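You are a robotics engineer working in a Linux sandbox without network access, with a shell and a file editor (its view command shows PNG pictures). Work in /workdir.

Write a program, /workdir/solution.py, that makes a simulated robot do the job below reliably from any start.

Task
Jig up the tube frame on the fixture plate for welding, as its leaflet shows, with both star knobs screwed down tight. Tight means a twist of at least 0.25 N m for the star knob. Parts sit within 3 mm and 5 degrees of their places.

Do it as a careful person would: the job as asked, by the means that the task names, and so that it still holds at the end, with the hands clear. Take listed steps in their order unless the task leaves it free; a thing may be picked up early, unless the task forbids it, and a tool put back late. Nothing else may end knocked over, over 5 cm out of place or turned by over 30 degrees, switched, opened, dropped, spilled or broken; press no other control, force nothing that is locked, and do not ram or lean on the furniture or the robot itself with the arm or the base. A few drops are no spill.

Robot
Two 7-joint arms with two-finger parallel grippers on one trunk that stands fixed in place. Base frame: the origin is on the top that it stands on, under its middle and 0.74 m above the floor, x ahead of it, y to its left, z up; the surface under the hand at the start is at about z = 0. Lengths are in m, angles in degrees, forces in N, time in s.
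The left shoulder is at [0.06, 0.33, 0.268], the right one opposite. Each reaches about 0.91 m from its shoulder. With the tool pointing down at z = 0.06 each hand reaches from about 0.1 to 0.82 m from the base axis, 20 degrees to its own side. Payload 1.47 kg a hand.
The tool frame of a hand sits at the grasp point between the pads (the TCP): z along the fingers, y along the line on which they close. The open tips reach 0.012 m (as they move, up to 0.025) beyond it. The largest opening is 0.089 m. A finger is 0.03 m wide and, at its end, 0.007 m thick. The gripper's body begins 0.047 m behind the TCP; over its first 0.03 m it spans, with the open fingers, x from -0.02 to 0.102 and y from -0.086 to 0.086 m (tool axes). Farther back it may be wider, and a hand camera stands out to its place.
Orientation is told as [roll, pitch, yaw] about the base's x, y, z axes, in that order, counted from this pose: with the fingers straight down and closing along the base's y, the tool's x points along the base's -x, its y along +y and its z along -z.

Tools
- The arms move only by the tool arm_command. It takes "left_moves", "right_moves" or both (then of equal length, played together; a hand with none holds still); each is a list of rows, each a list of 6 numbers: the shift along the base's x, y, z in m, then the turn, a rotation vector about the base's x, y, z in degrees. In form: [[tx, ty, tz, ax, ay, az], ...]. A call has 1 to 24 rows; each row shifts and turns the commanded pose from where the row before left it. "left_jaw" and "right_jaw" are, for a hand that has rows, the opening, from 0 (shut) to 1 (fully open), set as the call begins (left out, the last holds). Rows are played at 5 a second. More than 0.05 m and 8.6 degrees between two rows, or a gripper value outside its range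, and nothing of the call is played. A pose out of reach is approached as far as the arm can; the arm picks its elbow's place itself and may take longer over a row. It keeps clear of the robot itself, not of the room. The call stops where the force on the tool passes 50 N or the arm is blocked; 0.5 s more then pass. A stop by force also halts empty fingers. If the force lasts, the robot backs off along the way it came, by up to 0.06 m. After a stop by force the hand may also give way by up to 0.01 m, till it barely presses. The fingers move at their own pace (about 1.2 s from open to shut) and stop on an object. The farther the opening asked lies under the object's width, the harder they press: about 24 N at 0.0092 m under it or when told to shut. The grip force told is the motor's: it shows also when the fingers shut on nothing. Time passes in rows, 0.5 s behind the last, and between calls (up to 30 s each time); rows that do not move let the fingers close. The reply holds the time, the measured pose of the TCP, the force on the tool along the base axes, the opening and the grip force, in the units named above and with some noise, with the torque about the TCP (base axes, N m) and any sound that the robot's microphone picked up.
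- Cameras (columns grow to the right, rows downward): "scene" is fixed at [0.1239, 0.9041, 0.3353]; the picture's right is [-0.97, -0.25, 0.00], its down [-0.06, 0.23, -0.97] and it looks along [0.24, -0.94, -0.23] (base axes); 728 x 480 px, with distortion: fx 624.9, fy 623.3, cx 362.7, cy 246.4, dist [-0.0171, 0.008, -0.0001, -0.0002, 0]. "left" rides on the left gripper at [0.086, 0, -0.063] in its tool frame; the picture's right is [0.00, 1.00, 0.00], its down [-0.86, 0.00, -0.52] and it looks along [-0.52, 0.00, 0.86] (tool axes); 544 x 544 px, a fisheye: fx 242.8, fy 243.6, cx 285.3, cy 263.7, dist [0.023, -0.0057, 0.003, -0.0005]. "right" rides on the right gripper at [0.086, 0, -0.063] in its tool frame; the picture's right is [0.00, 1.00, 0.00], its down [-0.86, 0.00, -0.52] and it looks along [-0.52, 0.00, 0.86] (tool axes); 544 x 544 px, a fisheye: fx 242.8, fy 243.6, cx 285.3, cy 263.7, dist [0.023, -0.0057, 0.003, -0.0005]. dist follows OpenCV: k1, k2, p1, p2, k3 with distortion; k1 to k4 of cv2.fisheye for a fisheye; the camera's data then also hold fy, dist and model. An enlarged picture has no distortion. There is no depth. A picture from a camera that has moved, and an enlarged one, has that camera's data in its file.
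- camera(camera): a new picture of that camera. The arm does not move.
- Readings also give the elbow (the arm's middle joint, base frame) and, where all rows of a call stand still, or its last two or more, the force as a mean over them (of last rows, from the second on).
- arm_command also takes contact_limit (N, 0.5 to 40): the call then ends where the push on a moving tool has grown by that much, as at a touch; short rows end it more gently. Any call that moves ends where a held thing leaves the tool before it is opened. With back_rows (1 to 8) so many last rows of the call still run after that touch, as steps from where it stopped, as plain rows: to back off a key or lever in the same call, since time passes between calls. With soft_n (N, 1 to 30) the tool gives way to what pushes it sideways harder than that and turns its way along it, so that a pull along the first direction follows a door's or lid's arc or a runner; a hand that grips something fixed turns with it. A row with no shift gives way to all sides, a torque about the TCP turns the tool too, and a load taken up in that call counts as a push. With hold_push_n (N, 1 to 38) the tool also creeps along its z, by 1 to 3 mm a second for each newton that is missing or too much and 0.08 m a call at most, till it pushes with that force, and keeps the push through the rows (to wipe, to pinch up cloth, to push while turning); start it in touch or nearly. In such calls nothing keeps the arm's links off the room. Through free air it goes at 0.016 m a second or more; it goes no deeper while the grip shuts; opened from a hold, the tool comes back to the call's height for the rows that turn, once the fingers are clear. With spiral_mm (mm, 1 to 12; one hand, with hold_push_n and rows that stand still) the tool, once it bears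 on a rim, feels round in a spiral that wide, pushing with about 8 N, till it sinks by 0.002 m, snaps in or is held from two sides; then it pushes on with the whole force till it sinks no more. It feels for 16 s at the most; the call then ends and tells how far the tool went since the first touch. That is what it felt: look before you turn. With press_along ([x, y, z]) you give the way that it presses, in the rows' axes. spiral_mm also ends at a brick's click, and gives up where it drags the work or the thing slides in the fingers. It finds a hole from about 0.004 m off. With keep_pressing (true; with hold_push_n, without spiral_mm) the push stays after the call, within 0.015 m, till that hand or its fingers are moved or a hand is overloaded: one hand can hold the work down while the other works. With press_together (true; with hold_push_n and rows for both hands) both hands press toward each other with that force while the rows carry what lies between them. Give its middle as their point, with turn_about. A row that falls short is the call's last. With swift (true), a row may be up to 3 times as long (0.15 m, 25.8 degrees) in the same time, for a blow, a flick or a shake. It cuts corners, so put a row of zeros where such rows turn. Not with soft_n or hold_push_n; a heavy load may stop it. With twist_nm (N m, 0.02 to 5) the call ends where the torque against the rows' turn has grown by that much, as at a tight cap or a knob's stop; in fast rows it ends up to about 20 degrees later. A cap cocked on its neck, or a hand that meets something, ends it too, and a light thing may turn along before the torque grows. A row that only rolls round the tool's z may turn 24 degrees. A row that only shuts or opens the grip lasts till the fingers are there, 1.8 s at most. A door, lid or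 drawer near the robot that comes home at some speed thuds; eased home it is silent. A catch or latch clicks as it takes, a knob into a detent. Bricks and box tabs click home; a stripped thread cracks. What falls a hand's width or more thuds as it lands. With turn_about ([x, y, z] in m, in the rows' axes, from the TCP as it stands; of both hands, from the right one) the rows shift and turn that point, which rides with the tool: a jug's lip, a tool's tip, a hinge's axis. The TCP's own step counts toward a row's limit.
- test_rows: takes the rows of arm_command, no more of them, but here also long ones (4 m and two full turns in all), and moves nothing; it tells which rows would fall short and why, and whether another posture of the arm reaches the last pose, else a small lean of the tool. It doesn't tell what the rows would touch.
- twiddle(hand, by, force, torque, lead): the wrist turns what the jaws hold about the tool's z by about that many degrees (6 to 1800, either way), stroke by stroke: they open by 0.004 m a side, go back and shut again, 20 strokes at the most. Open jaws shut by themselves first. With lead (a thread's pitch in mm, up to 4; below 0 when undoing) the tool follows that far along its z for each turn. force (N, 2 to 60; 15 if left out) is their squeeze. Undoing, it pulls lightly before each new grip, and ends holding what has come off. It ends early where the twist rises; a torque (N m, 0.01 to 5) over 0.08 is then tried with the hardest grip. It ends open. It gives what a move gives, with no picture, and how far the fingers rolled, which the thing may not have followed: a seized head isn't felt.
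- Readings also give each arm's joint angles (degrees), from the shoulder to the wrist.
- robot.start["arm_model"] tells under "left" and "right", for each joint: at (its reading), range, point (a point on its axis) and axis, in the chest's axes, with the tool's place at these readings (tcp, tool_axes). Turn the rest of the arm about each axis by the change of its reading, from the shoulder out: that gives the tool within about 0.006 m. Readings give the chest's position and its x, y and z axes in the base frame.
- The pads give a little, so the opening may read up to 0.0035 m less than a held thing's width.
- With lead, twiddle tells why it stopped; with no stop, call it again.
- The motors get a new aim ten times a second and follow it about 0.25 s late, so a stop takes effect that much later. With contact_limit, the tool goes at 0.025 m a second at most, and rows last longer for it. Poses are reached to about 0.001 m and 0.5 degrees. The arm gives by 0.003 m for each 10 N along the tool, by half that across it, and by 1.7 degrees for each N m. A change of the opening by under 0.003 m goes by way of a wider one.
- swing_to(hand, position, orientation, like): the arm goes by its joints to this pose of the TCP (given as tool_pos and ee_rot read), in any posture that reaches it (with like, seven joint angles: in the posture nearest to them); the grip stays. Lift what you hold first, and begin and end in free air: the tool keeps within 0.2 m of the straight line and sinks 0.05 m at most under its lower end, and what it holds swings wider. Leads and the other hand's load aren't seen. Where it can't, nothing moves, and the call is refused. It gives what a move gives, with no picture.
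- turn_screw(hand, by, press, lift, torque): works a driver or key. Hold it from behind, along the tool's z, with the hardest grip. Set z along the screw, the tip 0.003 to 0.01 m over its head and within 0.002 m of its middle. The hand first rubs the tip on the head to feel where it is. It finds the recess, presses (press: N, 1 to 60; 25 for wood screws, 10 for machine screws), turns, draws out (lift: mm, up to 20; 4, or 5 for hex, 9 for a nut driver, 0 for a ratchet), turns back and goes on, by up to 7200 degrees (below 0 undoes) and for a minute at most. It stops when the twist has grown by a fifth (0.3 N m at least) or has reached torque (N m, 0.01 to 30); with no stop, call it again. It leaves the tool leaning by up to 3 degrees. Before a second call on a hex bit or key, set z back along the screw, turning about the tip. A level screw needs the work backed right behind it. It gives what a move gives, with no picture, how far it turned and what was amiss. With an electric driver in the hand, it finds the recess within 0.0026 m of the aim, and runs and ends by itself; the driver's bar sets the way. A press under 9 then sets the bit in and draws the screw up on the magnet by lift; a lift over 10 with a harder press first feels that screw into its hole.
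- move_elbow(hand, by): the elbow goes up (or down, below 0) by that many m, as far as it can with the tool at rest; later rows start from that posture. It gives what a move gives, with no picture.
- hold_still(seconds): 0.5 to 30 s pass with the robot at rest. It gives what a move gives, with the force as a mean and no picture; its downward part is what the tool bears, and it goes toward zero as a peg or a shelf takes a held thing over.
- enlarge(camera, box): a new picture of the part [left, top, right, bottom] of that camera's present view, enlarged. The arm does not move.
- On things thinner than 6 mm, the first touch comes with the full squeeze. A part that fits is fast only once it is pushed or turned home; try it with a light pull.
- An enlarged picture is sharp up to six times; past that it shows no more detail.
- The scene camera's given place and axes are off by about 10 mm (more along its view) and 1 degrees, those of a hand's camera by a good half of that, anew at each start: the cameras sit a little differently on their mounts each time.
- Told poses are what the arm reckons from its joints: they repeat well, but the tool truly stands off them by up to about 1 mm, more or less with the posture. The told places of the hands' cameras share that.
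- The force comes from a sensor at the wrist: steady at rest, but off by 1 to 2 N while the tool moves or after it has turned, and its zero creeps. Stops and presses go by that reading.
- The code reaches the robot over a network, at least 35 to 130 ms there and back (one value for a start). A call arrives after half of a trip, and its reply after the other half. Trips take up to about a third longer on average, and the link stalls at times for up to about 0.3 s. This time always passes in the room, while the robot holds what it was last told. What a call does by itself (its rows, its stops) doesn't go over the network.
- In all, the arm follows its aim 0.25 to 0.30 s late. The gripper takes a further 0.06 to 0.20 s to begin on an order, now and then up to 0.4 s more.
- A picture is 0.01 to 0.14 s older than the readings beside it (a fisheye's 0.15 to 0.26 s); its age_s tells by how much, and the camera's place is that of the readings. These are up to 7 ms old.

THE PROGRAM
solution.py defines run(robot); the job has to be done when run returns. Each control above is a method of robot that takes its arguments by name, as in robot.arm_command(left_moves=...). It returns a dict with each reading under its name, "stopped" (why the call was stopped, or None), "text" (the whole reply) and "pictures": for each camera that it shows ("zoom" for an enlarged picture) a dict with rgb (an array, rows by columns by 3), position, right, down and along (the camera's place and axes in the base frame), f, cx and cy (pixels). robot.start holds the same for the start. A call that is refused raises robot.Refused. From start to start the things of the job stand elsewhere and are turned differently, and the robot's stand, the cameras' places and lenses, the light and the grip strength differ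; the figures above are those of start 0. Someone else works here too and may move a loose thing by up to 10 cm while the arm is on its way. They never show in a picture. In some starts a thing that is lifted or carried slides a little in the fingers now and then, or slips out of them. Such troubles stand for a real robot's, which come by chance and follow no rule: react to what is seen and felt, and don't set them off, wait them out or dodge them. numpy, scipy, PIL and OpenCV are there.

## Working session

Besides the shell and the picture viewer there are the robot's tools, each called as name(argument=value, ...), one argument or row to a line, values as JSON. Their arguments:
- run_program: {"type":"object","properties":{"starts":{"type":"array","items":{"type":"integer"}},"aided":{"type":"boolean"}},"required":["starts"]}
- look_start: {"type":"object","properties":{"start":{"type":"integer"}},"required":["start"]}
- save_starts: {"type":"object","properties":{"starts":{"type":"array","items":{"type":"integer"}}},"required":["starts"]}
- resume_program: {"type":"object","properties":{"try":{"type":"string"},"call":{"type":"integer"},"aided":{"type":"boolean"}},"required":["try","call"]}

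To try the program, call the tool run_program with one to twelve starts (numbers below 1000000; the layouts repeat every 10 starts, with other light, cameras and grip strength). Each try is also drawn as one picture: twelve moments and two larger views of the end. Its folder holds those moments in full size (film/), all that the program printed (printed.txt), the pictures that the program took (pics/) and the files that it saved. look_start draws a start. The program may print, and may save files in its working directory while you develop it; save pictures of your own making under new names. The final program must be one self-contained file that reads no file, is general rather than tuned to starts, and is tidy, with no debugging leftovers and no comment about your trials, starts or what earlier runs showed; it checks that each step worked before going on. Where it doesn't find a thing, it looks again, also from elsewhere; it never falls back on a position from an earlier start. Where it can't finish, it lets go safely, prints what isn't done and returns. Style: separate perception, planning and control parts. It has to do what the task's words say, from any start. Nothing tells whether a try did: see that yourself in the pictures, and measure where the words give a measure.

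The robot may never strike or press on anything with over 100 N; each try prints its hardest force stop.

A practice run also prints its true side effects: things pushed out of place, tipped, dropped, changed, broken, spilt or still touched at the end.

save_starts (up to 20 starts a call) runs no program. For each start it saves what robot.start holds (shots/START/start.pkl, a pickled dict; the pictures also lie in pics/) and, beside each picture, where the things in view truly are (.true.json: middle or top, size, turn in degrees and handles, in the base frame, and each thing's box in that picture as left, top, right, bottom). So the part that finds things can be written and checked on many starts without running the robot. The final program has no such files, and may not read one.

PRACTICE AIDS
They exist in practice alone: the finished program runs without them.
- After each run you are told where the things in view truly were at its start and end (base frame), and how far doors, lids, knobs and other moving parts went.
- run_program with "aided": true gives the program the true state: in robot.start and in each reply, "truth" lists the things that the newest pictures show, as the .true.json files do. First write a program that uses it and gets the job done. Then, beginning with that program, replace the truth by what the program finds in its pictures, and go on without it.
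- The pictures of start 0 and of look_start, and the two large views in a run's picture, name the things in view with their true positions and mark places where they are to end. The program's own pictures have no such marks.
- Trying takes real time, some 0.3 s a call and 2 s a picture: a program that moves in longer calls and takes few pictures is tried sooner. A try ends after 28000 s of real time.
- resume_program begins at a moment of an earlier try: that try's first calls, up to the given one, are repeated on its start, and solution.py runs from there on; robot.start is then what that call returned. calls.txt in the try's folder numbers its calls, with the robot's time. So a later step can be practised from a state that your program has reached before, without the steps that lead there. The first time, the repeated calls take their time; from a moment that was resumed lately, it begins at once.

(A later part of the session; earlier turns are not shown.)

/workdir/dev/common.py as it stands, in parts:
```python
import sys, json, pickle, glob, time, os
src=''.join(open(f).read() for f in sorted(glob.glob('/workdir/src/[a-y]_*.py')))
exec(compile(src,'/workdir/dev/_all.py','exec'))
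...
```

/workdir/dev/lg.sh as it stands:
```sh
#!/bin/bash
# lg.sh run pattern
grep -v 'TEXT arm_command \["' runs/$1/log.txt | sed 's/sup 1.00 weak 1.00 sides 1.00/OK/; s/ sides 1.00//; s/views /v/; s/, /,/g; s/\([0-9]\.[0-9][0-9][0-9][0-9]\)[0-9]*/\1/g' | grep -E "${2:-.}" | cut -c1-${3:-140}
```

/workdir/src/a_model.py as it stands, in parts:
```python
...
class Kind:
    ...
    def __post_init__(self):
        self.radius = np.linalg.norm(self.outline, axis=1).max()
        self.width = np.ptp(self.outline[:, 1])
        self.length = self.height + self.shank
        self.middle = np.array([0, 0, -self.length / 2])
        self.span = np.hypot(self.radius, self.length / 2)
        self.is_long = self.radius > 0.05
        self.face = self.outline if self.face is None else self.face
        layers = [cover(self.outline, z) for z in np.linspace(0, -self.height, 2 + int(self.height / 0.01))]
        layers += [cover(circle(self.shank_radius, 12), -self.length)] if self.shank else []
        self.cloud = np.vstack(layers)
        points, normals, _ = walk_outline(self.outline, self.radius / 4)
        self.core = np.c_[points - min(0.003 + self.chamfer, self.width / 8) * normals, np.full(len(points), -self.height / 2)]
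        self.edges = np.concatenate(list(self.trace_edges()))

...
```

```bash
cd /workdir && cat src/d_control.py src/z_dev.py
```

```text
# ======================================================================================
# Control
# ======================================================================================

STILL = [0.0] * 6
MOST_ROWS = 24


class Mishap(Exception):
    """A step did not go as planned."""


class Stuck(Mishap):
    """An arm did not get where it was sent."""


class Arm:
    """One arm with its hand and camera. Its stances are told in the frame that both arms share."""

    def __init__(self, robot, side):
        self.robot, self.side = robot, side
        self.reply = robot.start
        self.frame = np.eye(4)      # the shared frame, as this arm reckons it
        self.yaw = self.reading("ee_rot")[2]
        self.mount = inverse(self.tool) @ camera_pose(robot.start["pictures"][side])
        self.mount_error = np.eye(4)
        self.lens = robot.start["pictures"][side]
        self.load = None            # the grasp on the part that it carries
        self.home = {"position": self.reading("tool_pos").tolist(), "orientation": self.reading("ee_rot").tolist(),
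                     "like": self.reading("joint angles").tolist()}

    def reading(self, name):
        return np.asarray(self.reply[f"{self.side}_{name}"], float)

    @property
    def tool(self):
        return inverse(self.frame) @ tool_pose(np.r_[self.reading("tool_pos"), self.reading("ee_rot")])

    @property
    def stance(self):
        return stance_of(self.tool, self.yaw)

    @property
    def opening(self):
        return float(self.reading("opening"))

    @property
    def holding(self):
        return self.load is not None and self.opening > self.load.width - 0.0028

    def waypoints(self, stances, step, turn):
        """The way from the present stance through the given ones, cut into short steps."""
        way = [self.stance]
        for stance in stances:
            change = stance - way[-1]
            count = int(max(np.linalg.norm(change[:3]) / step, np.linalg.norm(change[3:]) / turn)) + 1
            way += list(np.linspace(way[-1], stance, count + 1)[1:])
        return way

    def rows(self, way):
        poses = [self.frame @ tool_pose(stance) for stance in way]
        return [np.r_[b[:3, 3] - a[:3, 3], Rotation.from_matrix(b[:3, :3] @ a[:3, :3].T).as_rotvec(degrees=True)].tolist()
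                for a, b in zip(poses, poses[1:])]

    def command(self, rows, opening=None, **options):
        """Play rows; returns why they were stopped, if they were."""
        if opening is not None:
            options[f"{self.side}_jaw"] = float(np.clip(opening / FULL_OPENING, 0, 1))
        self.reply = self.robot.arm_command(**{f"{self.side}_moves": rows}, **options)
        stopped = self.reply["stopped"]
        if self.load and (not self.holding or "left the tool" in (stopped or "")):
            raise Mishap(f"the {self.load.kind.name} slipped out of the fingers")
        return stopped

    def can_reach(self, *stances):
        rows = self.rows(self.waypoints(stances, 1.0, 90))
        try:
            return "would fall short" not in self.robot.test_rows(**{f"{self.side}_moves": rows})["text"]
        except self.robot.Refused:
            return False

    def follow(self, stances, step, rest=0, opening=None, **options):
        """Go through the stances and stand for `rest` rows; returns why that was stopped, if it was."""
        way = self.waypoints(stances, step, 8.0)
        way += [way[-1]] * rest
        for first in range(0, len(way) - 1, MOST_ROWS):
            leg = way[first:first + MOST_ROWS + 1]
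            self.yaw = (min(stance[5] for stance in leg) + max(stance[5] for stance in leg)) / 2
            stopped = self.command(self.rows(leg), None if first else opening, **options)
            self.yaw = self.stance[5]
            if stopped:
                return stopped
        return None

    def move(self, *stances, step=0.04, rest=0, opening=None):
        """Go through free air."""
        stopped = self.follow(stances, step, rest, opening)
        if stopped or np.linalg.norm(self.stance[:3] - stances[-1][:3]) > 0.01:
            log("MOVE", S(self.stance), S(stances[-1]), self.reading("contact_force"), self.reading("joint angles"))
            raise Stuck(f"the {self.side} arm did not get through: {stopped}")

    def feel(self, *stances, force=5.0):
        """Go slowly, making up at each stance for the arm's lag; returns whether a touch ended it."""
        return any(self.follow([stance], 0.005, contact_limit=force) for stance in stances)

    def travel(self, stance, opening=None, rest=0):
        """Take the empty hand up to travelling height, across, and to the stance."""
        self.move(*route(self.stance, stance), opening=opening, rest=rest)

    @property
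    def wound_up(self):
        """Whether the shoulder's joints have wandered toward their ends."""
        return np.abs(self.reading("joint angles")[[0, 2]]).max() > 125

    def unwind(self):
        """Go up, and swing back into the posture that the arm began in."""
        self.follow([raised(self.stance, 0.28 - self.stance[2])], 0.04)
        with contextlib.suppress(self.robot.Refused):
            self.reply = self.robot.swing_to(hand=self.side, **self.home)
            self.yaw = self.home["orientation"][2]

    def grip(self, opening):
        self.command([STILL], opening)

    def let_go(self, width):
        """Open just enough, and draw the fingers off the part."""
        self.load = None
        self.grip(width + 2 * RELEASE_GAP)
        self.move(backed(self.stance, 0.055), step=0.015, rest=3)

    def twiddle(self, by, twist):
        """Turn what the jaws hold along its thread; returns whether it came tight."""
        self.reply = self.robot.twiddle(hand=self.side, by=by, lead=THREAD_PITCH_MM * np.sign(by), torque=twist)
        return "torque asked" in (self.reply["stopped"] or "")

    def view(self, picture):
        return View(picture, inverse(self.frame) @ camera_pose(picture) @ self.mount_error, self.tool, self.opening)

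    def look(self):
        return self.view(self.robot.camera(camera=self.side)["pictures"][self.side])

    def look_at(self, point, radius):
        """A picture of what lies within the radius of a point, enlarged where that is small."""
        local = apply(inverse(self.tool @ self.mount @ self.mount_error), point)
        half = max(45.0, self.lens["f"] * radius / np.linalg.norm(local))
        if half > 130:
            return self.look()
        column, row = np.clip(to_pixels(self.lens, local), half, len(self.lens["rgb"]) - half)
        box = [round(float(edge)) for edge in (column - half, row - half, column + half, row + half)]
        return self.view(self.robot.enlarge(camera=self.side, box=box)["pictures"]["zoom"])


class Team:
    """Both arms: one works while the other keeps out of its way."""

    def __init__(self, robot):
        self.arms = {side: Arm(robot, side) for side in OUTWARD}
        self.busy = self.arms["left"]
        self.parked = None

    def use(self, side, plate):
        arm, other = self.arms[side], self.arms["left" if side == "right" else "right"]
        if self.busy.wound_up:
            log("UNWIND", self.busy.reading("joint angles"))
            self.busy.unwind()
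        if other is not self.parked:
            self.busy = other
            other.travel(rest_stance(plate, other.side))
            self.parked = other
        self.busy = arm
        return arm


import base64, pickle, time, traceback
STATE = None
INJECT = None
LOG = open("log.txt", "a")
def log(*a):
    print(ROBOT.n, round(ROBOT.t), *[x for x in a if x is not None], file=LOG, flush=True)
def P(pose):
    return np.round(pose[:3,3]*1e3,2).tolist(), round(float(yaw_of(pose)),2), round(float(tilt_of(pose)),2)
def F(ft): return (*P(ft.pose),'sup %.2f weak %.2f sides %.2f views %d'%(ft.support,ft.weakest,ft.sides,ft.views))
def M(kind, ft): return np.round(1e3*apply(ft.pose,kind.middle)).astype(int).tolist(), round(tilt_of(ft.pose)), 'm%.2f s%.2f w%.2f'%(ft.merit,ft.support,ft.weakest)
def S(s): return np.round(np.r_[s[:3]*1e3,s[3:]],1).tolist()
class Counting:
    def __init__(s, robot):
        s.robot, s.start, s.Refused, s.n, s.t, s.truth = robot, robot.start, robot.Refused, 0, 0, []
    def __getattr__(s, name):
        def call(**k):
            s.n += 1
            r = getattr(s.robot, name)(**k)
            s.t = r.get("t", s.t); s.truth = r.get("truth", s.truth)
            extra = [l for l in r["text"].split("\n") if not l.startswith(("left_", "right_", "chest", "t:", "truth", "left joints", "right joints", "stopped in")) and l]
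            if extra and name in ("arm_command", "twiddle"): log("TEXT", name, extra)
            return r
        return call
def bench_state(b):
    return dict(plate=b.plate, fixed=np.float32(b.fixed), loose=[(p.kind.name, p.pose) for p in b.loose],
                seated=[(b.places.index(pl), p.pose) for pl, p in b.seated.items()], last_seen={k.name: v for k, v in b.last_seen.items()})
def bench_from(st):
    by = {k.name: k for k in KINDS}; b = Bench(st["plate"]); b.fixed = np.float64(st["fixed"])
    b.loose = [Part(by[n], p) for n, p in st["loose"]]; b.seated = {b.places[i]: Part(b.places[i].kind, p) for i, p in st["seated"]}
    b.last_seen = {by[k]: v for k, v in st["last_seen"].items()}
    return b
def keep(bench, kind, spot, views, hint):
    pickle.dump(dict(bench=bench_state(bench), kind=kind.name, spot=spot, hint=hint, truth=ROBOT.truth,
        views=[(v.lens, cv2.imencode(".png", v.image.astype(np.uint8))[1], v.camera, v.screens[0][0]) for v in views]), open(f"seek_{ROBOT.n:04d}.pkl", "wb"))
    mine = sorted((t for t in ROBOT.truth if t["name"] == kind.name and not any(p.holds(np.array(t["centre"]), 0.006) for p in bench.parts())),
                  key=lambda t: np.linalg.norm(np.array(t["centre"][:2]) - spot[:2]))
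    return "TRUE " + str([(np.round(1e3*np.array(t["centre"])).astype(int).tolist(), t["tilt"]) for t in mine[:2]])
def dump(job):
    t = job.team
    st = dict(n=ROBOT.n, bench=bench_state(job.bench), busy=t.busy.side, parked=t.parked.side, disturbed=job.disturbed, shunned=job.shunned, drags=job.drags,
              arms={s: (a.frame, a.yaw, a.mount, a.mount_error, {x: y for x, y in a.lens.items() if x != "rgb"}, a.home) for s, a in t.arms.items()})
    pickle.dump(st, open(f"state_{ROBOT.n:04d}.pkl", "wb"))
def restore(robot):
    st = pickle.loads(base64.b64decode(STATE))
    job = Job.__new__(Job); t = job.team = Team.__new__(Team); t.arms = {}; robot.n = st["n"]
    for s, v in st["arms"].items():
        a = t.arms[s] = Arm.__new__(Arm)
        a.robot, a.side, a.reply, a.load = robot, s, robot.start, None
        a.frame, a.yaw, a.mount, a.mount_error, a.lens, a.home = v; a.lens["rgb"] = np.zeros((544, 544, 3))
    t.busy, t.parked = t.arms[st["busy"]], t.arms[st["parked"]]
    job.robot, job.scout, job.shunned, job.drags, job.disturbed = robot, Scout(t), st["shunned"], st["drags"], st["disturbed"]
    job.sweeps = 0; job.scout.bench = bench_from(st["bench"])
    return job
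plain_run = run
def run(robot):
    global ROBOT
    ROBOT = robot = Counting(robot)
    try:
        if INJECT: INJECT(robot)
        if not STATE: return plain_run(robot)
        job = restore(robot)
        try: job.fill_all()
        except Mishap as e: log("GAVE UP", e)
        job.finish()
    except (Exception, SystemExit):
        log(traceback.format_exc()); print(traceback.format_exc())
```

```bash
cd /workdir && head -c 29000 src/e_job.py
```

```text
# ======================================================================================
# The job: looking
# ======================================================================================


class Scout:
    """Moves the cameras about, and keeps the bench up to date."""

    def __init__(self, team):
        self.team, self.bench = team, None

    def arm(self, side):
        return self.team.use(side, self.bench.plate)

    def set_up(self):
        """Find the plate, calibrate both cameras on it, and find the parts and what is in the way."""
        self.bench = Bench(self.find_the_plate())
        views = self.calibrate("left") + self.survey("left") + self.calibrate("right") + self.survey("right")
        self.bench.map_fixed_things(find_leaflet_feet(views, self.bench.plate))
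        self.bench.last_seen = {kind: self.bench.plate[:3, 3] for kind in KINDS if self.bench.lacks(kind)}
        log("set up", P(self.bench.plate), [kind.name for kind in self.bench.last_seen])

    def find_the_plate(self):
        def views():
            for arm in self.team.arms.values():
                yield arm.view(arm.lens)
            for x, y, arm in itertools.product((0.35, 0.45), (0.15, 0.3), self.team.arms.values()):
                arm.travel(np.array([x, OUTWARD[arm.side] * y, 0.3, 0, 0, 0]), rest=3)
                yield arm.look()

        for plate in map(find_plate, views()):
            if plate is not None:
                return make_pose(*plate[:2, 3], PLATE_HEIGHT, yaw=yaw_of(plate))
        raise Mishap("the fixture plate was not found")

    def calibrate(self, side):
        """Measure how a camera sits on its hand; the left arm's reckoning of the plate leads."""
        arm, views, plates = self.arm(side), [], []
        stances = calibration_stances(self.bench.plate, side)
        for stance in stances + [raised(stance, 0.03) for stance in stances]:
            if len(views) < len(stances):
                arm.travel(stance, rest=3)
                view = arm.look()
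                plate = find_plate(view)
                if plate is not None:
                    views.append(view)
                    plates.append(plate)
        if len(views) < 3:
            raise Mishap(f"the {side} camera does not make out the plate")
        arm.mount_error, plate = calibrate(views, plates)
        log("calibrated", side, P(arm.mount_error), P(plate), len(views))
        if side == "left":
            self.bench = Bench(make_pose(*plate[:2, 3], PLATE_HEIGHT, yaw=yaw_of(plate)))
        arm.frame = plate @ inverse(self.bench.plate)
        for view in views:
            view.camera = inverse(arm.frame) @ view.camera @ arm.mount_error
        return views

    def survey(self, side):
        """Look over one side of the table and note the parts that stand there."""
        arm, views = self.arm(side), []
        stances = survey_stances(self.bench.plate, side)
        for stance in stances:
            arm.travel(stance, opening=FULL_OPENING, rest=3)
            views.append(arm.look())
        centre = np.mean(stances, axis=0)[:2] - [0.03, 0]
        found = [(Part(kind, fit.pose), fit) for kind in KINDS
                 for fit in find_parts(views, kind, centre, 0.3, RACK_FLOORS.get(kind, 0.0))]
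        for part in distinct(found):
            if self.bench.side_of(part.middle) == side and self.bench.is_new(part):
                self.bench.note(part)
        log("survey", side, [(p.kind.name[-3:], *np.round(1e3 * p.pose[:3, 3]).astype(int).tolist()) for p in self.bench.loose])
        return views

    def look_from(self, arm, eyes, point=None, radius=None):
        """Pictures from the eyes that the arm can get to, enlarged if a point and a radius are given."""
        views, obstacles = [], self.bench.obstacles()
        for eye in eyes:
            for stance in viewing_stances(eye, obstacles, arm.side, arm.stance[5]):
                if arm.can_reach(*route(arm.stance, stance)):
                    arm.travel(stance, opening=FULL_OPENING, rest=3)
                    views.append(arm.look() if point is None else arm.look_at(point, radius))
                    break
        return views

    def strays(self, views, kind, centre, reach, hints=()):
        bench = self.bench
        if len(views) < 2:
            return []
        solids = [(bench.plate, PLATE_BOX), *bench.screens()]
        fits = find_strays(views, kind, centre, reach, bench.known_edges(), solids, hints)
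        log("  strays", kind.name, len(views), [(*M(kind, fit), bench.is_new(Part(kind, fit.pose))) for fit in fits[:3]])
        return [fit for fit in fits if bench.is_new(Part(kind, fit.pose))]

    def search(self, kind, last_seen):
        """Look for a lacking part, where it was last and then all over the table, until one is made out from near."""
        doubtful = []
        for spot in search_spots(self.bench.plate, last_seen):
            arm = self.arm(self.bench.side_of(spot))
            views = self.look_from(arm, eyes_around(spot, 0.08, 0.24))
            log("SEARCH", kind.name, np.round(spot, 3), keep(self.bench, kind, spot, views, None))
            for rough in self.strays(views, kind, spot, 0.16)[:3]:
                middle = apply(rough.pose, kind.middle)
                if rough.support < 0.65 or any(Part(kind, fit.pose).holds(middle) for fit in doubtful):
                    continue
                eyes = [np.r_[middle[:2], 0.2], *eyes_around(middle, 0.065, 0.2)]
                close = self.look_from(arm, eyes, middle, kind.span + 0.025)
                log("  close", keep(self.bench, kind, middle, close, rough.pose))
                for fit in self.strays(close, kind, middle, 0.02, [rough.pose])[:1]:
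                    if fit.merit > 0.92:
                        return self.bench.note(Part(kind, fit.pose))
                    doubtful.append(fit)
        best = max(doubtful, key=lambda fit: fit.merit, default=None)
        if best and best.merit > 0.75:
            self.bench.note(Part(kind, best.pose))

    def inspect(self, arm, expected):
        """Look at a part that was just put down, and note where it is."""
        kind = expected.kind
        screens = self.bench.screens(expected.pose[2, 3] + 0.003)

        def measure(views):
            return refit([view.behind(screens) for view in views], kind.edges_at(expected.pose), expected.pose, AT_REST, 6)

        fit = measure([arm.look_at(expected.middle, kind.span + 0.012)])
        log("  inspect", P(inverse(expected.pose) @ fit.pose), F(fit)[3])
        if not (fit.sound and fit.sides > 0.9 and sits_at(expected, fit.pose, 0.0015)):
            views = self.look_from(arm, [np.r_[expected.middle[:2], 0.2]], expected.middle, kind.span + 0.012)
            fit = measure(views) if views else fit
            log("  again", P(inverse(expected.pose) @ fit.pose), F(fit)[3])
        if fit.sound:
            self.bench.note(Part(kind, fit.pose))

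    def review(self):
        """Check from all round that the seated parts are still in their places; returns those that are not."""
        bench, shifted = self.bench, []
        views = self.look_from(self.arm(self.team.busy.side), eyes_around(bench.plate[:3, 3], 0.11, 0.24))
        for place, part in bench.seated.items():
            if views and part.kind is not KNOB:
                screens = bench.screens(part.pose[2, 3] + 0.003)
                fit = refit([view.behind(screens) for view in views], part.kind.edges_at(part.pose), part.pose, SEATED, 6)
                log("  review", part.kind.name, P(inverse(place.pose) @ fit.pose), F(fit)[3])
                if not sits_at(place, fit.pose, 0.0025) if fit.sound else fit.sides > 0.7 and fit.support < 0.5:
                    shifted.append(part)
        return shifted


# ======================================================================================
# The job: handling
# ======================================================================================

TIGHTENING_TWIST = 0.4
PROOF_TWIST = 0.3
MOST_TRIES = 16  # for one place
MOST_SWEEPS = 3


class Job:
    def __init__(self, robot):
        self.robot = robot
        self.team = Team(robot)
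        self.scout = Scout(self.team)
        self.shunned = []       # poses of the tool in which a grasp failed
        self.drags = []
        self.sweeps = 0         # of the whole table, for parts that were not found where they were last
        self.disturbed = False  # whether seated parts may have been shifted since the last review

    @property
    def bench(self):
        return self.scout.bench

    def work(self):
        """Fill the places in the leaflet's order, whatever has become of the parts meanwhile."""
        self.scout.set_up()
        self.fill_all()

    def fill_all(self):
        tries = dict.fromkeys(self.bench.places, 0)
        while place := self.bench.next_place():
            tries[place] += 1
            if tries[place] > MOST_TRIES or self.sweeps > MOST_SWEEPS:
                raise Mishap(f"no way was found to fit a {place.kind.name}")
            self.bench.tolerance = TOLERANCE if tries[place] < 6 else 0.0028
            log("STEP", self.bench.places.index(place), place.kind.name, tries[place], dump(self))
            try:
                self.advance(place)
            except (Mishap, self.robot.Refused) as mishap:
                print(f"Trying again: {mishap}.")
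                log("MISHAP", mishap)
                self.recover(mishap)

    def advance(self, place):
        """Take the next step toward filling a place."""
        bench = self.bench
        while bench.last_seen:
            kind, spot = next(iter(bench.last_seen.items()))
            if bench.lacks(kind):
                self.scout.search(kind, spot)
            del bench.last_seen[kind]
        if place is not bench.next_place():
            return
        begun = {part.kind for part in bench.seated.values()}
        if (self.disturbed or place.kind is BAR and BAR not in begun) and LONG_TUBE in begun and KNOB not in begun:
            shifted = self.scout.review()
            self.disturbed = False
            for part in shifted:
                bench.lose(part)
            if shifted:
                return
        part = bench.part_for(place)
        if part is None:
            self.sweeps += 1
            self.scout.search(place.kind, bench.plate[:3, 3])
        elif not (self.push_home(part, place) or self.bring(part, place) or self.make_room(bench.uppermost(part))):
            bench.lose(part)
            self.shunned.clear()
            raise Stuck(f"the hands cannot get at the {part.kind.name}")

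    def choose(self, part, plan, way):
        """The first of the planned options whose way an arm can go, the nearer arm first: (arm, option)."""
        near = self.bench.side_of(part.middle)
        for side in [near] + [side for side in OUTWARD if side != near and abs(part.middle[1]) < 0.3]:
            options = list(itertools.islice(plan(side, self.team.arms[side].stance[5]), 80))
            log("  options", side, len(options))
            if options:
                arm, refused = self.scout.arm(side), set()
                for option in options:
                    first, *others = way(option)
                    if first.tobytes() not in refused:
                        if arm.can_reach(*route(arm.stance, first), *others):
                            log("  chose", side, S(first), S(others[-1]), len(refused))
                            return arm, option
                        if not arm.can_reach(*route(arm.stance, first)):
                            refused.add(first.tobytes())
        return None, None

    def way_of(self, transfer):
        return [transfer.take, *carrying_route(transfer.grasp, transfer.take, transfer.put, self.bench)]

    # ---- to the place

    def bring(self, part, place):
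        """Move a part straight to its place, or a gusset to just short of it; returns whether there was a way."""
        kind, bench = part.kind, self.bench
        if bench.uppermost(part) is not part:
            return False
        target = Part(kind, place.pose @ make_pose(y=-GUSSET_SETBACK)) if kind is GUSSET else place
        obstacles = bench.obstacles(part)
        arm, transfer = self.choose(
            part, lambda side, yaw: plan_transfers(part, target, obstacles, side, yaw, self.shunned), self.way_of)
        if arm is None:
            return False
        self.grip(arm, part, transfer)
        if kind is KNOB and on_stud(part, place):
            arm.load = None
            self.screw_down(arm, place, raised(arm.stance, place.pose[2, 3] - part.pose[2, 3]))
            return True
        self.lift(arm)
        above = raised(transfer.put, kind.entry + 0.013)
        arm.move(*carrying_route(transfer.grasp, arm.stance, above, bench), step=0.03, rest=3)
        for _ in range(3):
            goal = self.aim(arm, transfer)
            if self.lower(arm, target, goal):
                break
            arm.move(raised(arm.stance, goal[2] + kind.entry + 0.013 - arm.stance[2]), step=0.01, rest=3)
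        else:
            raise Mishap(f"the {kind.name} did not go into its place")
        bench.last_seen[kind] = target.middle
        if kind is KNOB:
            arm.load = None
            self.screw_down(arm, place, goal)
        else:
            arm.let_go(kind.width)
            self.scout.inspect(arm, target)
        return True

    def grip(self, arm, part, transfer):
        """Come over a part, see that it is still there, and close the fingers on it."""
        kind, grasp, take = part.kind, transfer.grasp, transfer.take
        depth, level = grasp.depth(take), tilt_of(part.pose) < 3
        opening = opening_for(grasp.width, tool_pose(take), self.bench.obstacles(part))
        arm.travel(backed(take, depth + 0.035), opening=opening, rest=3)
        self.bench.lose(part)
        expected = tool_pose(take) @ inverse(grasp.tool)
        view = arm.look_at(part.middle, kind.span + 0.012).behind(self.bench.screens(part.cloud[:, 2].max() + 0.003))
        fit = refit([view], kind.edges_at(expected), expected, AT_REST if level else NEARLY_KNOWN, 6)
        log("  before grasp", P(inverse(expected) @ fit.pose), F(fit)[3], round(opening, 4), round(depth, 4))
        self.shunned.append(tool_pose(take))
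        if fit.sound or fit.support > 0.7 and not level:
            take = stance_of(fit.pose @ grasp.tool, take[5])
        elif level and len(self.shunned) == 1:
            raise Mishap(f"the {kind.name} is not where it was")
        arm.move(backed(take, depth + 0.01))
        arm.feel(backed(take, depth + 0.006), backed(take, depth + 0.002), take)
        log("  down", S(arm.stance - take), bool(arm.reply["stopped"]), arm.reading("contact_force"))
        if arm.stance[2] - take[2] > 0.002:
            raise Mishap(f"the fingers met something on their way to the {kind.name}")
        arm.grip(0)
        log("  shut", arm.opening, grasp.width)
        if abs(arm.opening - grasp.width) > 0.0025:
            arm.grip(opening)
            raise Mishap(f"the fingers missed the {kind.name}")
        arm.load = grasp

    def lift(self, arm):
        grasp = arm.load
        if arm.feel(raised(arm.stance, grasp.kind.shank + 0.005), force=20):
            arm.let_go(grasp.width)
            raise Mishap(f"the {grasp.kind.name} is caught")
        self.shunned.clear()

    def aim(self, arm, transfer):
        """See the held part and the plate together; returns the stance that brings one to its place on the other."""
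        kind, bench = arm.load.kind, self.bench
        expected = arm.tool @ inverse(transfer.grasp.tool)
        ends = (-1, 1) if kind in TUBES else (0,)
        spots = apply(expected, [kind.middle + [end * (kind.radius - 0.015), 0, 0] for end in ends])
        wide = arm.look()
        close = [arm.look_at(spot, min(kind.radius, 0.02) + 0.018) for spot in spots if kind not in TUBES or wide.shows(spot[None])]
        held = fit_in_hand([wide] * kind.is_long + close, kind, expected, arm.tool)
        log("  in hand", P(inverse(expected) @ held.pose), F(held)[3], len(close))
        if held.support < 0.65:
            raise Mishap(f"the {kind.name} cannot be made out in the fingers")
        arm.load = Grasp(kind, inverse(held.pose) @ arm.tool, kind.width)
        screens = bench.screens() + [Part(kind, held.pose).screen]
        plate = fit_edges([view.behind(screens) for view in [wide, *close]], PLATE_EDGES, bench.plate, RECKONING, 0.0015)
        target = plate.pose @ inverse(bench.plate) @ tool_pose(transfer.put) @ inverse(transfer.grasp.tool)
        log("  local plate", np.round(1e3 * (target - tool_pose(transfer.put) @ inverse(transfer.grasp.tool))[:3, 3], 2), F(plate)[3])
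        return stance_of(target @ arm.load.tool, transfer.put[5])

    def lower(self, arm, place, goal):
        """Bring the held part down; returns whether it went into its place, or a knob onto its thread."""
        arm.feel(*descent(goal, place))
        log("  lowered", S(arm.stance - goal), bool(arm.reply["stopped"]), arm.reading("contact_force"))
        if place.kind is KNOB:
            return self.start_thread(arm, place)
        if arm.stance[2] - goal[2] > 0.0015 and place.kind is not GUSSET:
            arm.command([STILL] * 6, hold_push_n=10, spiral_mm=2)
            log("  pushed home", S(arm.stance - goal), arm.reading("contact_force"), arm.reply["stopped"])
        return arm.stance[2] - goal[2] < 0.002

    def push_home(self, gusset, place):
        """Push a gusset that lies before its corner into it; returns whether there was a way."""
        if gusset.kind is not GUSSET or not before_corner(gusset, place):
            return False
        obstacles = self.bench.obstacles(gusset)
        arm, push = self.choose(gusset, lambda side, yaw: plan_gusset_push(gusset, place, obstacles, side, yaw), list)
        if arm is None:
            return False
        first, last = push
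        arm.travel(raised(first, 0.055), opening=0)
        arm.grip(0)
        self.bench.lose(gusset)
        arm.move(raised(first, 0.018))
        arm.feel(raised(first, 0.014), raised(first, 0.01), first)
        if arm.stance[2] - first[2] > 0.004:
            raise Mishap("the fingers met something behind the gusset")
        arm.feel(last, force=4)
        log("  pushed", S(arm.stance - last), bool(arm.reply["stopped"]), arm.reading("contact_force"))
        back = arm.stance + 0.004 * (first - last) / np.linalg.norm((first - last)[:3])
        arm.move(back, raised(back, 0.06), step=0.015, rest=3)
        self.scout.inspect(arm, place)
        return True

    # ---- the knobs

    def start_thread(self, arm, place):
        """Press the knob on the stud and turn it as far as the wrist goes; a light pull tells whether it has taken."""
        first, axis = arm.stance, make_pose(*place.pose[:3, 3])
        turns = np.arange(0, YAW_RANGE[arm.side][0] + 20 - first[5], -15)
        way = [stance_of(axis @ make_pose(yaw=turn) @ inverse(axis) @ arm.tool, first[5] + turn) for turn in turns]
        arm.follow(way, 0.01, hold_push_n=5, twist_nm=PROOF_TWIST)
        log("  started", S(arm.stance - first), arm.reply["stopped"], arm.reading("contact_force"), arm.reading("moment"))
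        here = arm.stance
        taken = arm.feel(raised(here, 0.005), force=8)
        log("  pull", S(arm.stance - first), taken, arm.reading("contact_force"))
        if taken:
            arm.move(np.r_[axis[:2, 3], here[2] + 0.001, 0, 0, here[5]])
        else:
            arm.move(raised(here, 0.012), raised(first, 0.012))
        return taken

    def screw_down(self, arm, place, goal):
        """Screw the knob tight and prove it; one that is tight above its seat is taken off again."""
        any(arm.twiddle(1800, TIGHTENING_TWIST) for _ in range(5))
        log("  twiddled", S(arm.stance - goal), arm.reply["stopped"], arm.reading("moment"))
        arm.grip(0)
        here = arm.stance
        tight = arm.follow([here - [0, 0, 0, 0, 0, turn] for turn in range(1, 16)], 0.01, twist_nm=PROOF_TWIST)
        log("  twist", arm.opening, S(arm.stance - here), tight, arm.reading("moment"))
        down = here[2] - goal[2] < 0.003
        if tight and not down:
            arm.twiddle(-1800, 2 * TIGHTENING_TWIST)
        arm.let_go(KNOB.width)
        if not (tight and down):
            raise Mishap("the star knob did not come tight on its seat")
        self.bench.seated[place] = Part(KNOB, place.pose)

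    # ---- out of trouble

    def make_room(self, part):
        """Set a part aside, more nearly upright, or else drag it clear; returns whether there was a way."""
        bench, obstacles = self.bench, self.bench.obstacles(part)
        self.disturbed = True
        arm, transfer = self.choose(
            part, lambda side, yaw: plan_set_asides(part, bench.plate, obstacles, side, yaw, self.shunned), self.way_of)
        if arm is not None:
            self.grip(arm, part, transfer)
            self.lift(arm)
            self.set_down(arm, transfer.put)
            return True
        arm, drag = self.choose(part, lambda side, yaw: plan_drags(part, obstacles, side, yaw, self.drags), list)
        if arm is not None:
            self.drag(arm, part, *drag)
        return arm is not None

    def set_down(self, arm, put):
        grasp = arm.load
        arm.move(*carrying_route(grasp, arm.stance, raised(put, 0.014), self.bench), step=0.03)
        self.bench.last_seen[grasp.kind] = apply(tool_pose(put), grasp.load.mean(0))
        arm.feel(raised(put, 0.004), raised(put, -0.006), force=3)
        log("  set down", S(arm.stance - put), bool(arm.reply["stopped"]), arm.reading("contact_force"))
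        arm.let_go(grasp.width)

    def drag(self, arm, part, first, last):
        self.drags.append((first, last))
        arm.travel(raised(first, 0.03), opening=0)
        arm.grip(0)
        self.bench.lose(part)
        if arm.feel(raised(first, 0.008), raised(first, -0.008), force=3):
            log("  drag from", S(arm.stance - first))
            arm.follow([arm.stance + last - first], 0.005, hold_push_n=8)
        log("  dragged", S(arm.stance - first), S(last - first), arm.reply["stopped"], arm.reading("contact_force"))
        self.bench.last_seen[part.kind] = arm.stance[:3]
        arm.move(raised(arm.stance, 0.03), step=0.015)

    def recover(self, mishap):
        """Put down what the hand still holds, and get the hand clear."""
        arm, self.disturbed = self.team.busy, True
        try:
            if arm.holding:
                self.put_away(arm)
        except (Mishap, self.robot.Refused) as second:
            print(f"Also, {second}.")
            log("SECOND", second)
        if arm.load:
            self.bench.last_seen[arm.load.kind] = arm.stance[:3]
            held, width, arm.load = arm.holding, arm.load.width, None
            if held:
                arm.feel(raised(arm.stance, -arm.stance[2]))
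                arm.grip(width + 2 * RELEASE_GAP)
        arm.follow([backed(arm.stance, 0.04)], 0.015)
        if isinstance(mishap, Stuck):
            arm.unwind()

    def put_away(self, arm):
        """Set the held part on a free spot, as it now hangs in the fingers."""
        grasp, here = arm.load, arm.stance
        lie = arm.tool @ inverse(grasp.tool)
        lie = np.eye(4) if tilt_of(lie) < 20 else lie
        for put in free_puts(grasp, lie, here, self.bench.plate, self.bench.obstacles(), arm.side):
            if arm.can_reach(*carrying_route(grasp, here, put, self.bench)):
                return self.set_down(arm, put)

    def finish(self):
        """Take a last look, draw both hands clear, and tell what is not done."""
        bench = self.bench
        if bench is None:
            return
        undone = [place for place in bench.places if place not in bench.seated]
        try:
            undone += self.scout.review()
            self.team.busy.travel(rest_stance(bench.plate, self.team.busy.side))
        except (Mishap, self.robot.Refused) as mishap:
            self.recover(mishap)
        print("Not in place: " + ", ".join(part.kind.name for part in undone) if undone else "The frame is jigged up.")


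def run(robot):
    job = Job(robot)
    try:
        job.work()
    except (Mishap, robot.Refused) as mishap:
        print(f"Giving up: {mishap}.")
    job.finish()
```

```bash
cd /workdir && cat > dev/build.py <<'EOF'
import sys,glob,base64,pickle,ast
src=''.join(open(f).read() for f in sorted(glob.glob('/workdir/src/[a-y]_*.py')))
args=sys.argv[1:]
if 'final' in args:
    drop=set()
    for node in ast.walk(ast.parse(src)):
        if isinstance(node,ast.Expr) and isinstance(node.value,ast.Call) and getattr(node.value.func,'id','')=='log':
            drop|=set(range(node.lineno,node.end_lineno+1))
    src=''.join(l for i,l in enumerate(src.splitlines(True),1) if i not in drop)
else:
    dev=open('/workdir/src/z_dev.py').read()
    for a in args:
        if a.endswith('.pkl'):
            b=open(a,'rb').read(); dev=dev.replace('STATE = None','STATE = %r'%base64.b64encode(b).decode()); print('resume at call',pickle.loads(b)['n'])
    src+=dev
    for a in args:
        if a.endswith('.py'): src+='\n'+open(a).read()
compile(src,'solution.py','exec'); open('/workdir/solution.py','w').write(src)
EOF
python3 dev/build.py final && wc solution.py && grep -n "log(\|ROBOT\.\|dump(" solution.py; python3 -m pyflakes solution.py 2>&1 | head; python3 dev/build.py && wc solution.py
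```

```text
 1947 11241 94826 solution.py
python3.13: No module named pyflakes
  2046  11874 101626 solution.py
```

run_program(
  starts=[21,22,23],
  aided=true,
)

```text
start 21: the program ran to its end; ended at 107 s after 48 calls; force stops 0; side effects: fj pin3 is still touched; picture: runs/017_start21/film.png
truly, at the start (base frame, m): stop pin middle [0.227, -0.19, 0.029], turned -90.0 degrees; stop pin middle [0.227, -0.242, 0.029], turned -90.0 degrees; stop pin middle [0.227, -0.294, 0.029], turned -90.0 degrees; stop pin middle [0.279, -0.19, 0.029], turned -90.0 degrees; stop pin middle [0.279, -0.242, 0.029], turned -90.0 degrees; stop pin middle [0.279, -0.294, 0.029], turned -90.0 degrees; long tube middle [0.301, 0.207, 0.01], turned 8.0 degrees; short tube middle [0.331, 0.316, 0.01], turned -2.0 degrees; corner gusset middle [0.373, -0.202, 0.016], turned -90.0 degrees; clamp bar middle [0.439, -0.29, 0.006], turned -6.0 degrees; clamp washer middle [0.334, -0.21, 0.014], turned -90.0 degrees; long tube middle [0.317, 0.258, 0.01], turned 0.0 degrees; short tube middle [0.292, 0.354, 0.01], turned 0.0 degrees; corner gusset middle [0.373, -0.282, 0.016], turned -90.0 degrees; clamp bar middle [0.504, -0.261, 0.006], turned -3.0 degrees; clamp washer middle [0.334, -0.272, 0.014], turned -90.0 degrees
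truly, at the end (base frame, m): stop pin middle [0.227, -0.19, 0.029], turned -90.0 degrees; stop pin middle [0.227, -0.242, 0.029], turned -90.0 degrees; stop pin middle [0.327, 0.141, 0.07], turned -90.0 degrees; stop pin middle [0.279, -0.242, 0.029], turned -90.0 degrees; long tube middle [0.301, 0.207, 0.01], turned 8.0 degrees; short tube middle [0.331, 0.316, 0.01], turned -2.0 degrees; corner gusset middle [0.373, -0.202, 0.016], turned -90.0 degrees; clamp bar middle [0.439, -0.29, 0.006], turned -6.0 degrees; clamp washer middle [0.334, -0.21, 0.014], turned -90.0 degrees; long tube middle [0.317, 0.258, 0.01], turned 0.0 degrees; short tube middle [0.292, 0.354, 0.01], turned 0.0 degrees; corner gusset middle [0.373, -0.282, 0.016], turned -90.0 degrees; clamp bar middle [0.504, -0.261, 0.006], turned -3.0 degrees; clamp washer middle [0.334, -0.272, 0.014], turned -90.0 degrees; star knob middle [0.496, 0.153, 0.01], turned -70.0 degrees; star knob middle [0.594, 0.262, 0.01], turned -92.0 degrees
Traceback (most recent call last):
  File "solution.py", line 2040, in run
    if not STATE: return plain_run(robot)
                         ~~~~~~~~~^^^^^^^
  File "solution.py", line 1975, in run
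    job.work()
    ~~~~~~~~^^
  File "solution.py", line 1668, in work
    self.fill_all()
    ~~~~~~~~~~~~~^^
  File "solution.py", line 1679, in fill_all
    self.advance(place)
    ~~~~~~~~~~~~^^^^^^^
  File "solution.py", line 1707, in advance
    elif not (self.push_home(part, place) or self.bring(part, place) or self.make_room(bench.uppermost(part))):
                                             ~~~~~~~~~~^^^^^^^^^^^^^
  File "solution.py", line 1755, in bring
    goal = self.aim(arm, transfer)
  File "solution.py", line 1813, in aim
    held = fit_in_hand([wide] * kind.is_long + close, kind, expected, arm.tool)
                       ~~~~~~~^~~~~~~~~~~~~~
TypeError: can't multiply sequence by non-int of type 'numpy.bool'

start 22: the program ran to its end; ended at 112 s after 48 calls; force stops 0; side effects: fj pin3 is still touched; picture: runs/017_start22/film.png
truly, at the start (base frame, m): stop pin middle [0.227, -0.19, 0.029], turned -90.0 degrees; stop pin middle [0.227, -0.242, 0.029], turned -90.0 degrees; stop pin middle [0.227, -0.294, 0.029], turned -90.0 degrees; stop pin middle [0.279, -0.19, 0.029], turned -90.0 degrees; stop pin middle [0.279, -0.242, 0.029], turned -90.0 degrees; stop pin middle [0.279, -0.294, 0.029], turned -90.0 degrees; long tube middle [0.285, 0.214, 0.01], turned -5.0 degrees; short tube middle [0.248, 0.311, 0.01], turned 4.0 degrees; corner gusset middle [0.373, -0.202, 0.016], turned -90.0 degrees; clamp bar middle [0.445, -0.294, 0.006], turned 0.0 degrees; clamp washer middle [0.334, -0.21, 0.014], turned -90.0 degrees; long tube middle [0.319, 0.263, 0.01], turned -2.0 degrees; short tube middle [0.269, 0.357, 0.01], turned 1.0 degrees; corner gusset middle [0.373, -0.282, 0.016], turned -90.0 degrees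; clamp bar middle [0.498, -0.249, 0.006], turned -6.0 degrees; clamp washer middle [0.334, -0.272, 0.014], turned -90.0 degrees
truly, at the end (base frame, m): stop pin middle [0.227, -0.242, 0.029], turned -90.0 degrees; stop pin middle [0.327, 0.141, 0.071], turned -90.0 degrees; long tube middle [0.285, 0.214, 0.01], turned -5.0 degrees; short tube middle [0.248, 0.311, 0.01], turned 4.0 degrees; corner gusset middle [0.373, -0.202, 0.016], turned -90.0 degrees; clamp bar middle [0.445, -0.294, 0.006], turned 0.0 degrees; clamp washer middle [0.334, -0.21, 0.014], turned -90.0 degrees; long tube middle [0.319, 0.263, 0.01], turned -2.0 degrees; short tube middle [0.269, 0.357, 0.01], turned 1.0 degrees; corner gusset middle [0.373, -0.282, 0.016], turned -90.0 degrees; clamp bar middle [0.498, -0.249, 0.006], turned -6.0 degrees; clamp washer middle [0.334, -0.272, 0.014], turned -90.0 degrees; star knob middle [0.479, 0.132, 0.01], turned -118.0 degrees; star knob middle [0.476, 0.321, 0.01], turned -69.0 degrees; blue gauge middle [0.402, 0.455, 0.027], turned -90.0 degrees; spring button middle [0.327, 0.465, 0.017], turned -90.0 degrees
Traceback (most recent call last):
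  File "solution.py", line 2040, in run
    if not STATE: return plain_run(robot)
                         ~~~~~~~~~^^^^^^^
  File "solution.py", line 1975, in run
    job.work()
    ~~~~~~~~^^
  File "solution.py", line 1668, in work
    self.fill_all()
    ~~~~~~~~~~~~~^^
  File "solution.py", line 1679, in fill_all
    self.advance(place)
    ~~~~~~~~~~~~^^^^^^^
  File "solution.py", line 1707, in advance
    elif not (self.push_home(part, place) or self.bring(part, place) or self.make_room(bench.uppermost(part))):
                                             ~~~~~~~~~~^^^^^^^^^^^^^
  File "solution.py", line 1755, in bring
    goal = self.aim(arm, transfer)
  File "solution.py", line 1813, in aim
    held = fit_in_hand([wide] * kind.is_long + close, kind, expected, arm.tool)
                       ~~~~~~~^~~~~~~~~~~~~~
TypeError: can't multiply sequence by non-int of type 'numpy.bool'

start 23: the program ran to its end; ended at 110 s after 48 calls; force stops 0; side effects: fj pin3 is still touched; picture: runs/017_start23/film.png
truly, at the start (base frame, m): stop pin middle [0.227, -0.19, 0.029], turned -90.0 degrees; stop pin middle [0.227, -0.242, 0.029], turned -90.0 degrees; stop pin middle [0.227, -0.294, 0.029], turned -90.0 degrees; stop pin middle [0.279, -0.19, 0.029], turned -90.0 degrees; stop pin middle [0.279, -0.242, 0.029], turned -90.0 degrees; stop pin middle [0.279, -0.294, 0.029], turned -90.0 degrees; long tube middle [0.329, 0.193, 0.01], turned 0.0 degrees; short tube middle [0.341, 0.309, 0.01], turned 3.0 degrees; corner gusset middle [0.373, -0.202, 0.016], turned -90.0 degrees; clamp bar middle [0.44, -0.288, 0.006], turned 2.0 degrees; clamp washer middle [0.334, -0.21, 0.014], turned -90.0 degrees; long tube middle [0.323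, 0.236, 0.01], turned 0.0 degrees; short tube middle [0.258, 0.366, 0.01], turned 0.0 degrees; corner gusset middle [0.373, -0.282, 0.016], turned -90.0 degrees; clamp bar middle [0.495, -0.275, 0.006], turned -7.0 degrees; clamp washer middle [0.334, -0.272, 0.014], turned -90.0 degrees
truly, at the end (base frame, m): stop pin middle [0.227, -0.19, 0.029], turned -90.0 degrees; stop pin middle [0.227, -0.242, 0.029], turned -90.0 degrees; stop pin middle [0.227, -0.294, 0.029], turned -90.0 degrees; stop pin middle [0.326, 0.14, 0.057], turned -90.0 degrees; stop pin middle [0.279, -0.242, 0.029], turned -90.0 degrees; stop pin middle [0.279, -0.294, 0.029], turned -90.0 degrees; long tube middle [0.329, 0.193, 0.01], turned 0.0 degrees; short tube middle [0.341, 0.309, 0.01], turned 3.0 degrees; corner gusset middle [0.373, -0.202, 0.016], turned -90.0 degrees; clamp bar middle [0.44, -0.288, 0.006], turned 2.0 degrees; clamp washer middle [0.334, -0.21, 0.014], turned -90.0 degrees; long tube middle [0.323, 0.236, 0.01], turned 0.0 degrees; short tube middle [0.258, 0.366, 0.01], turned 0.0 degrees; corner gusset middle [0.373, -0.282, 0.016], turned -90.0 degrees; clamp bar middle [0.495, -0.275, 0.006], turned -7.0 degrees; clamp washer middle [0.334, -0.272, 0.014], turned -90.0 degrees
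Traceback (most recent call last):
  File "solution.py", line 2040, in run
    if not STATE: return plain_run(robot)
                         ~~~~~~~~~^^^^^^^
  File "solution.py", line 1975, in run
    job.work()
    ~~~~~~~~^^
  File "solution.py", line 1668, in work
    self.fill_all()
    ~~~~~~~~~~~~~^^
  File "solution.py", line 1679, in fill_all
    self.advance(place)
    ~~~~~~~~~~~~^^^^^^^
  File "solution.py", line 1707, in advance
    elif not (self.push_home(part, place) or self.bring(part, place) or self.make_room(bench.uppermost(part))):
                                             ~~~~~~~~~~^^^^^^^^^^^^^
  File "solution.py", line 1755, in bring
    goal = self.aim(arm, transfer)
  File "solution.py", line 1813, in aim
    held = fit_in_hand([wide] * kind.is_long + close, kind, expected, arm.tool)
                       ~~~~~~~^~~~~~~~~~~~~~
TypeError: can't multiply sequence by non-int of type 'numpy.bool'
```

```bash
cd /workdir && sed -i 's/self.is_long = self.radius > 0.05/self.is_long = bool(self.radius > 0.05)/' src/a_model.py && python3 dev/build.py && dev/lg.sh 017_start21 . 260
```

```text
9 15 calibrated left ([-0.95,-1.8,0.41],0.14,0.6) ([325.85,15.78,35.56],0.08,0.0) 4
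18 28 survey left [('ube',316,259,19),('ube',301,208,19),('ube',330,317,20),('ube',291,355,20),('nob',593,263,19),('nob',495,153,19)]
27 66 calibrated right ([-1.26,3.64,0.28],0.14,0.43) ([326.9,15.52,34.42],-0.04,0.0) 4
36 79 survey right [('ube',316,259,19),('ube',301,208,19),('ube',330,317,20),('ube',291,355,20),('nob',593,263,19),('nob',495,153,19),('pin',279,-189,51),('pin',227,-189,51),('pin',279,-241,51),('pin',227,-241,51),('pin',279,-293,51),('pin',227,-293,51),('bar'
36 79 set up ([325.85,15.78,34.0],0.08,0.0) []
36 79 STEP 0 stop pin 1
36 79   options right 80
37 79   chose right [278.7,-189.2,54.7,0.0,0.0,0.0] [325.7,140.8,65.2,0.0,0.0,0.1] 0
39 96   before grasp ([0.01,-0.23,0.38],-0.0,0.0) OK v1 0.031 0.021
43 100   down [0.1,0.3,-0.1,0.2,-0.1,0.1] False [0.  0.1 0.1]
44 101   shut 0.0247 0.025
48 107 Traceback (most recent call last):
  File "solution.py",line 2040,in run
    if not STATE: return plain_run(robot)
                         ~~~~~~~~~^^^^^^^
  File "solution.py",line 1975,in run
    job.work()
    ~~~~~~~~^^
  File "solution.py",line 1668,in work
    self.fill_all()
    ~~~~~~~~~~~~~^^
  File "solution.py",line 1679,in fill_all
    self.advance(place)
    ~~~~~~~~~~~~^^^^^^^
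  File "solution.py",line 1707,in advance
    elif not (self.push_home(part,place) or self.bring(part,place) or self.make_room(bench.uppermost(part))):
                                             ~~~~~~~~~~^^^^^^^^^^^^^
  File "solution.py",line 1755,in bring
    goal = self.aim(arm,transfer)
  File "solution.py",line 1813,in aim
    held = fit_in_hand([wide] * kind.is_long + close,kind,expected,arm.tool)
                       ~~~~~~~^~~~~~~~~~~~~~
TypeError: can't multiply sequence by non-int of type 'numpy.bool'
```

run_program(
  starts=[21,22],
  aided=true,
)

```text
start 21: the program ran to its end; ended at 4188 s after 2610 calls; force stops 1, the hardest at 50 N; side effects: none; picture: runs/018_start21/film.png
truly, at the start (base frame, m): stop pin middle [0.227, -0.19, 0.029], turned -90.0 degrees; stop pin middle [0.227, -0.242, 0.029], turned -90.0 degrees; stop pin middle [0.227, -0.294, 0.029], turned -90.0 degrees; stop pin middle [0.279, -0.19, 0.029], turned -90.0 degrees; stop pin middle [0.279, -0.242, 0.029], turned -90.0 degrees; stop pin middle [0.279, -0.294, 0.029], turned -90.0 degrees; long tube middle [0.301, 0.207, 0.01], turned 8.0 degrees; short tube middle [0.331, 0.316, 0.01], turned -2.0 degrees; corner gusset middle [0.373, -0.202, 0.016], turned -90.0 degrees; clamp bar middle [0.439, -0.29, 0.006], turned -6.0 degrees; clamp washer middle [0.334, -0.21, 0.014], turned -90.0 degrees; long tube middle [0.317, 0.258, 0.01], turned 0.0 degrees; short tube middle [0.292, 0.354, 0.01], turned 0.0 degrees; corner gusset middle [0.373, -0.282, 0.016], turned -90.0 degrees; clamp bar middle [0.504, -0.261, 0.006], turned -3.0 degrees; clamp washer middle [0.334, -0.272, 0.014], turned -90.0 degrees
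truly, at the end (base frame, m): stop pin middle [0.427, 0.09, 0.039], turned -89.0 degrees; stop pin middle [0.427, -0.06, 0.039], turned -91.0 degrees; stop pin middle [0.327, -0.11, 0.039], turned -87.0 degrees; stop pin middle [0.327, 0.14, 0.039], turned -90.0 degrees; stop pin middle [0.227, 0.09, 0.039], turned -91.0 degrees; stop pin middle [0.227, -0.06, 0.039], turned -90.0 degrees; long tube middle [0.249, 0.012, 0.044], turned 90.0 degrees; short tube middle [0.328, -0.088, 0.044], turned 1.0 degrees; corner gusset middle [0.377, -0.059, 0.038], turned 46.0 degrees; clamp bar middle [0.327, -0.035, 0.06], turned -90.0 degrees; clamp washer middle [0.327, 0.066, 0.068], turned -90.0 degrees; long tube middle [0.405, 0.016, 0.044], turned 90.0 degrees; short tube middle [0.325, 0.118, 0.044], turned 178.0 degrees; corner gusset middle [0.277, 0.091, 0.038], turned -135.0 degrees; clamp bar middle [0.327, 0.065, 0.06], turned -90.0 degrees; clamp washer middle [0.334, -0.272, 0.014], turned -90.0 degrees
Trying again: the right arm did not get through: stopped in row 1 (right hand): the force on the tool passed its limit at 50 N (the readings are from after the stop); the commanded pose is now the measured one.
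Trying again: the fingers met something on their way to the corner gusset.
Trying again: the fingers met something on their way to the clamp bar.
Trying again: the hands cannot get at the clamp washer.
Trying again: the fingers missed the clamp washer.
Trying again: the fingers met something on their way to the clamp washer.
Trying again: the fingers missed the clamp washer.
Trying again: the fingers missed the clamp washer.
Trying again: the hands cannot get at the clamp washer.
Trying again: the fingers missed the clamp washer.
Trying again: the hands cannot get at the clamp washer.
Giving up: no way was found to fit a clamp washer.
Not in place: clamp washer, clamp washer, star knob, star knob

start 22: the program ran to its end; ended at 1077 s after 570 calls; force stops 0; side effects: none; picture: runs/018_start22/film.png
truly, at the start (base frame, m): stop pin middle [0.227, -0.19, 0.029], turned -90.0 degrees; stop pin middle [0.227, -0.242, 0.029], turned -90.0 degrees; stop pin middle [0.227, -0.294, 0.029], turned -90.0 degrees; stop pin middle [0.279, -0.19, 0.029], turned -90.0 degrees; stop pin middle [0.279, -0.242, 0.029], turned -90.0 degrees; stop pin middle [0.279, -0.294, 0.029], turned -90.0 degrees; long tube middle [0.285, 0.214, 0.01], turned -5.0 degrees; short tube middle [0.248, 0.311, 0.01], turned 4.0 degrees; corner gusset middle [0.373, -0.202, 0.016], turned -90.0 degrees; clamp bar middle [0.445, -0.294, 0.006], turned 0.0 degrees; clamp washer middle [0.334, -0.21, 0.014], turned -90.0 degrees; long tube middle [0.319, 0.263, 0.01], turned -2.0 degrees; short tube middle [0.269, 0.357, 0.01], turned 1.0 degrees; corner gusset middle [0.373, -0.282, 0.016], turned -90.0 degrees; clamp bar middle [0.498, -0.249, 0.006], turned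 -6.0 degrees; clamp washer middle [0.334, -0.272, 0.014], turned -90.0 degrees
truly, at the end (base frame, m): stop pin middle [0.427, 0.09, 0.039], turned -90.0 degrees; stop pin middle [0.427, -0.06, 0.039], turned -90.0 degrees; stop pin middle [0.327, -0.11, 0.039], turned -90.0 degrees; stop pin middle [0.327, 0.14, 0.039], turned -90.0 degrees; stop pin middle [0.227, 0.09, 0.039], turned -89.0 degrees; stop pin middle [0.227, -0.06, 0.039], turned -90.0 degrees; long tube middle [0.249, 0.016, 0.044], turned -90.0 degrees; short tube middle [0.328, -0.088, 0.044], turned -1.0 degrees; corner gusset middle [0.377, -0.06, 0.038], turned 45.0 degrees; clamp bar middle [0.328, -0.035, 0.06], turned 90.0 degrees; clamp washer middle [0.327, 0.066, 0.068], turned -105.0 degrees; long tube middle [0.405, 0.016, 0.044], turned 90.0 degrees; short tube middle [0.327, 0.118, 0.044], turned 179.0 degrees; corner gusset middle [0.277, 0.091, 0.038], turned -135.0 degrees; clamp bar middle [0.328, 0.065, 0.06], turned -90.0 degrees; clamp washer middle [0.326, -0.035, 0.068], turned -89.0 degrees
The frame is jigged up.
```

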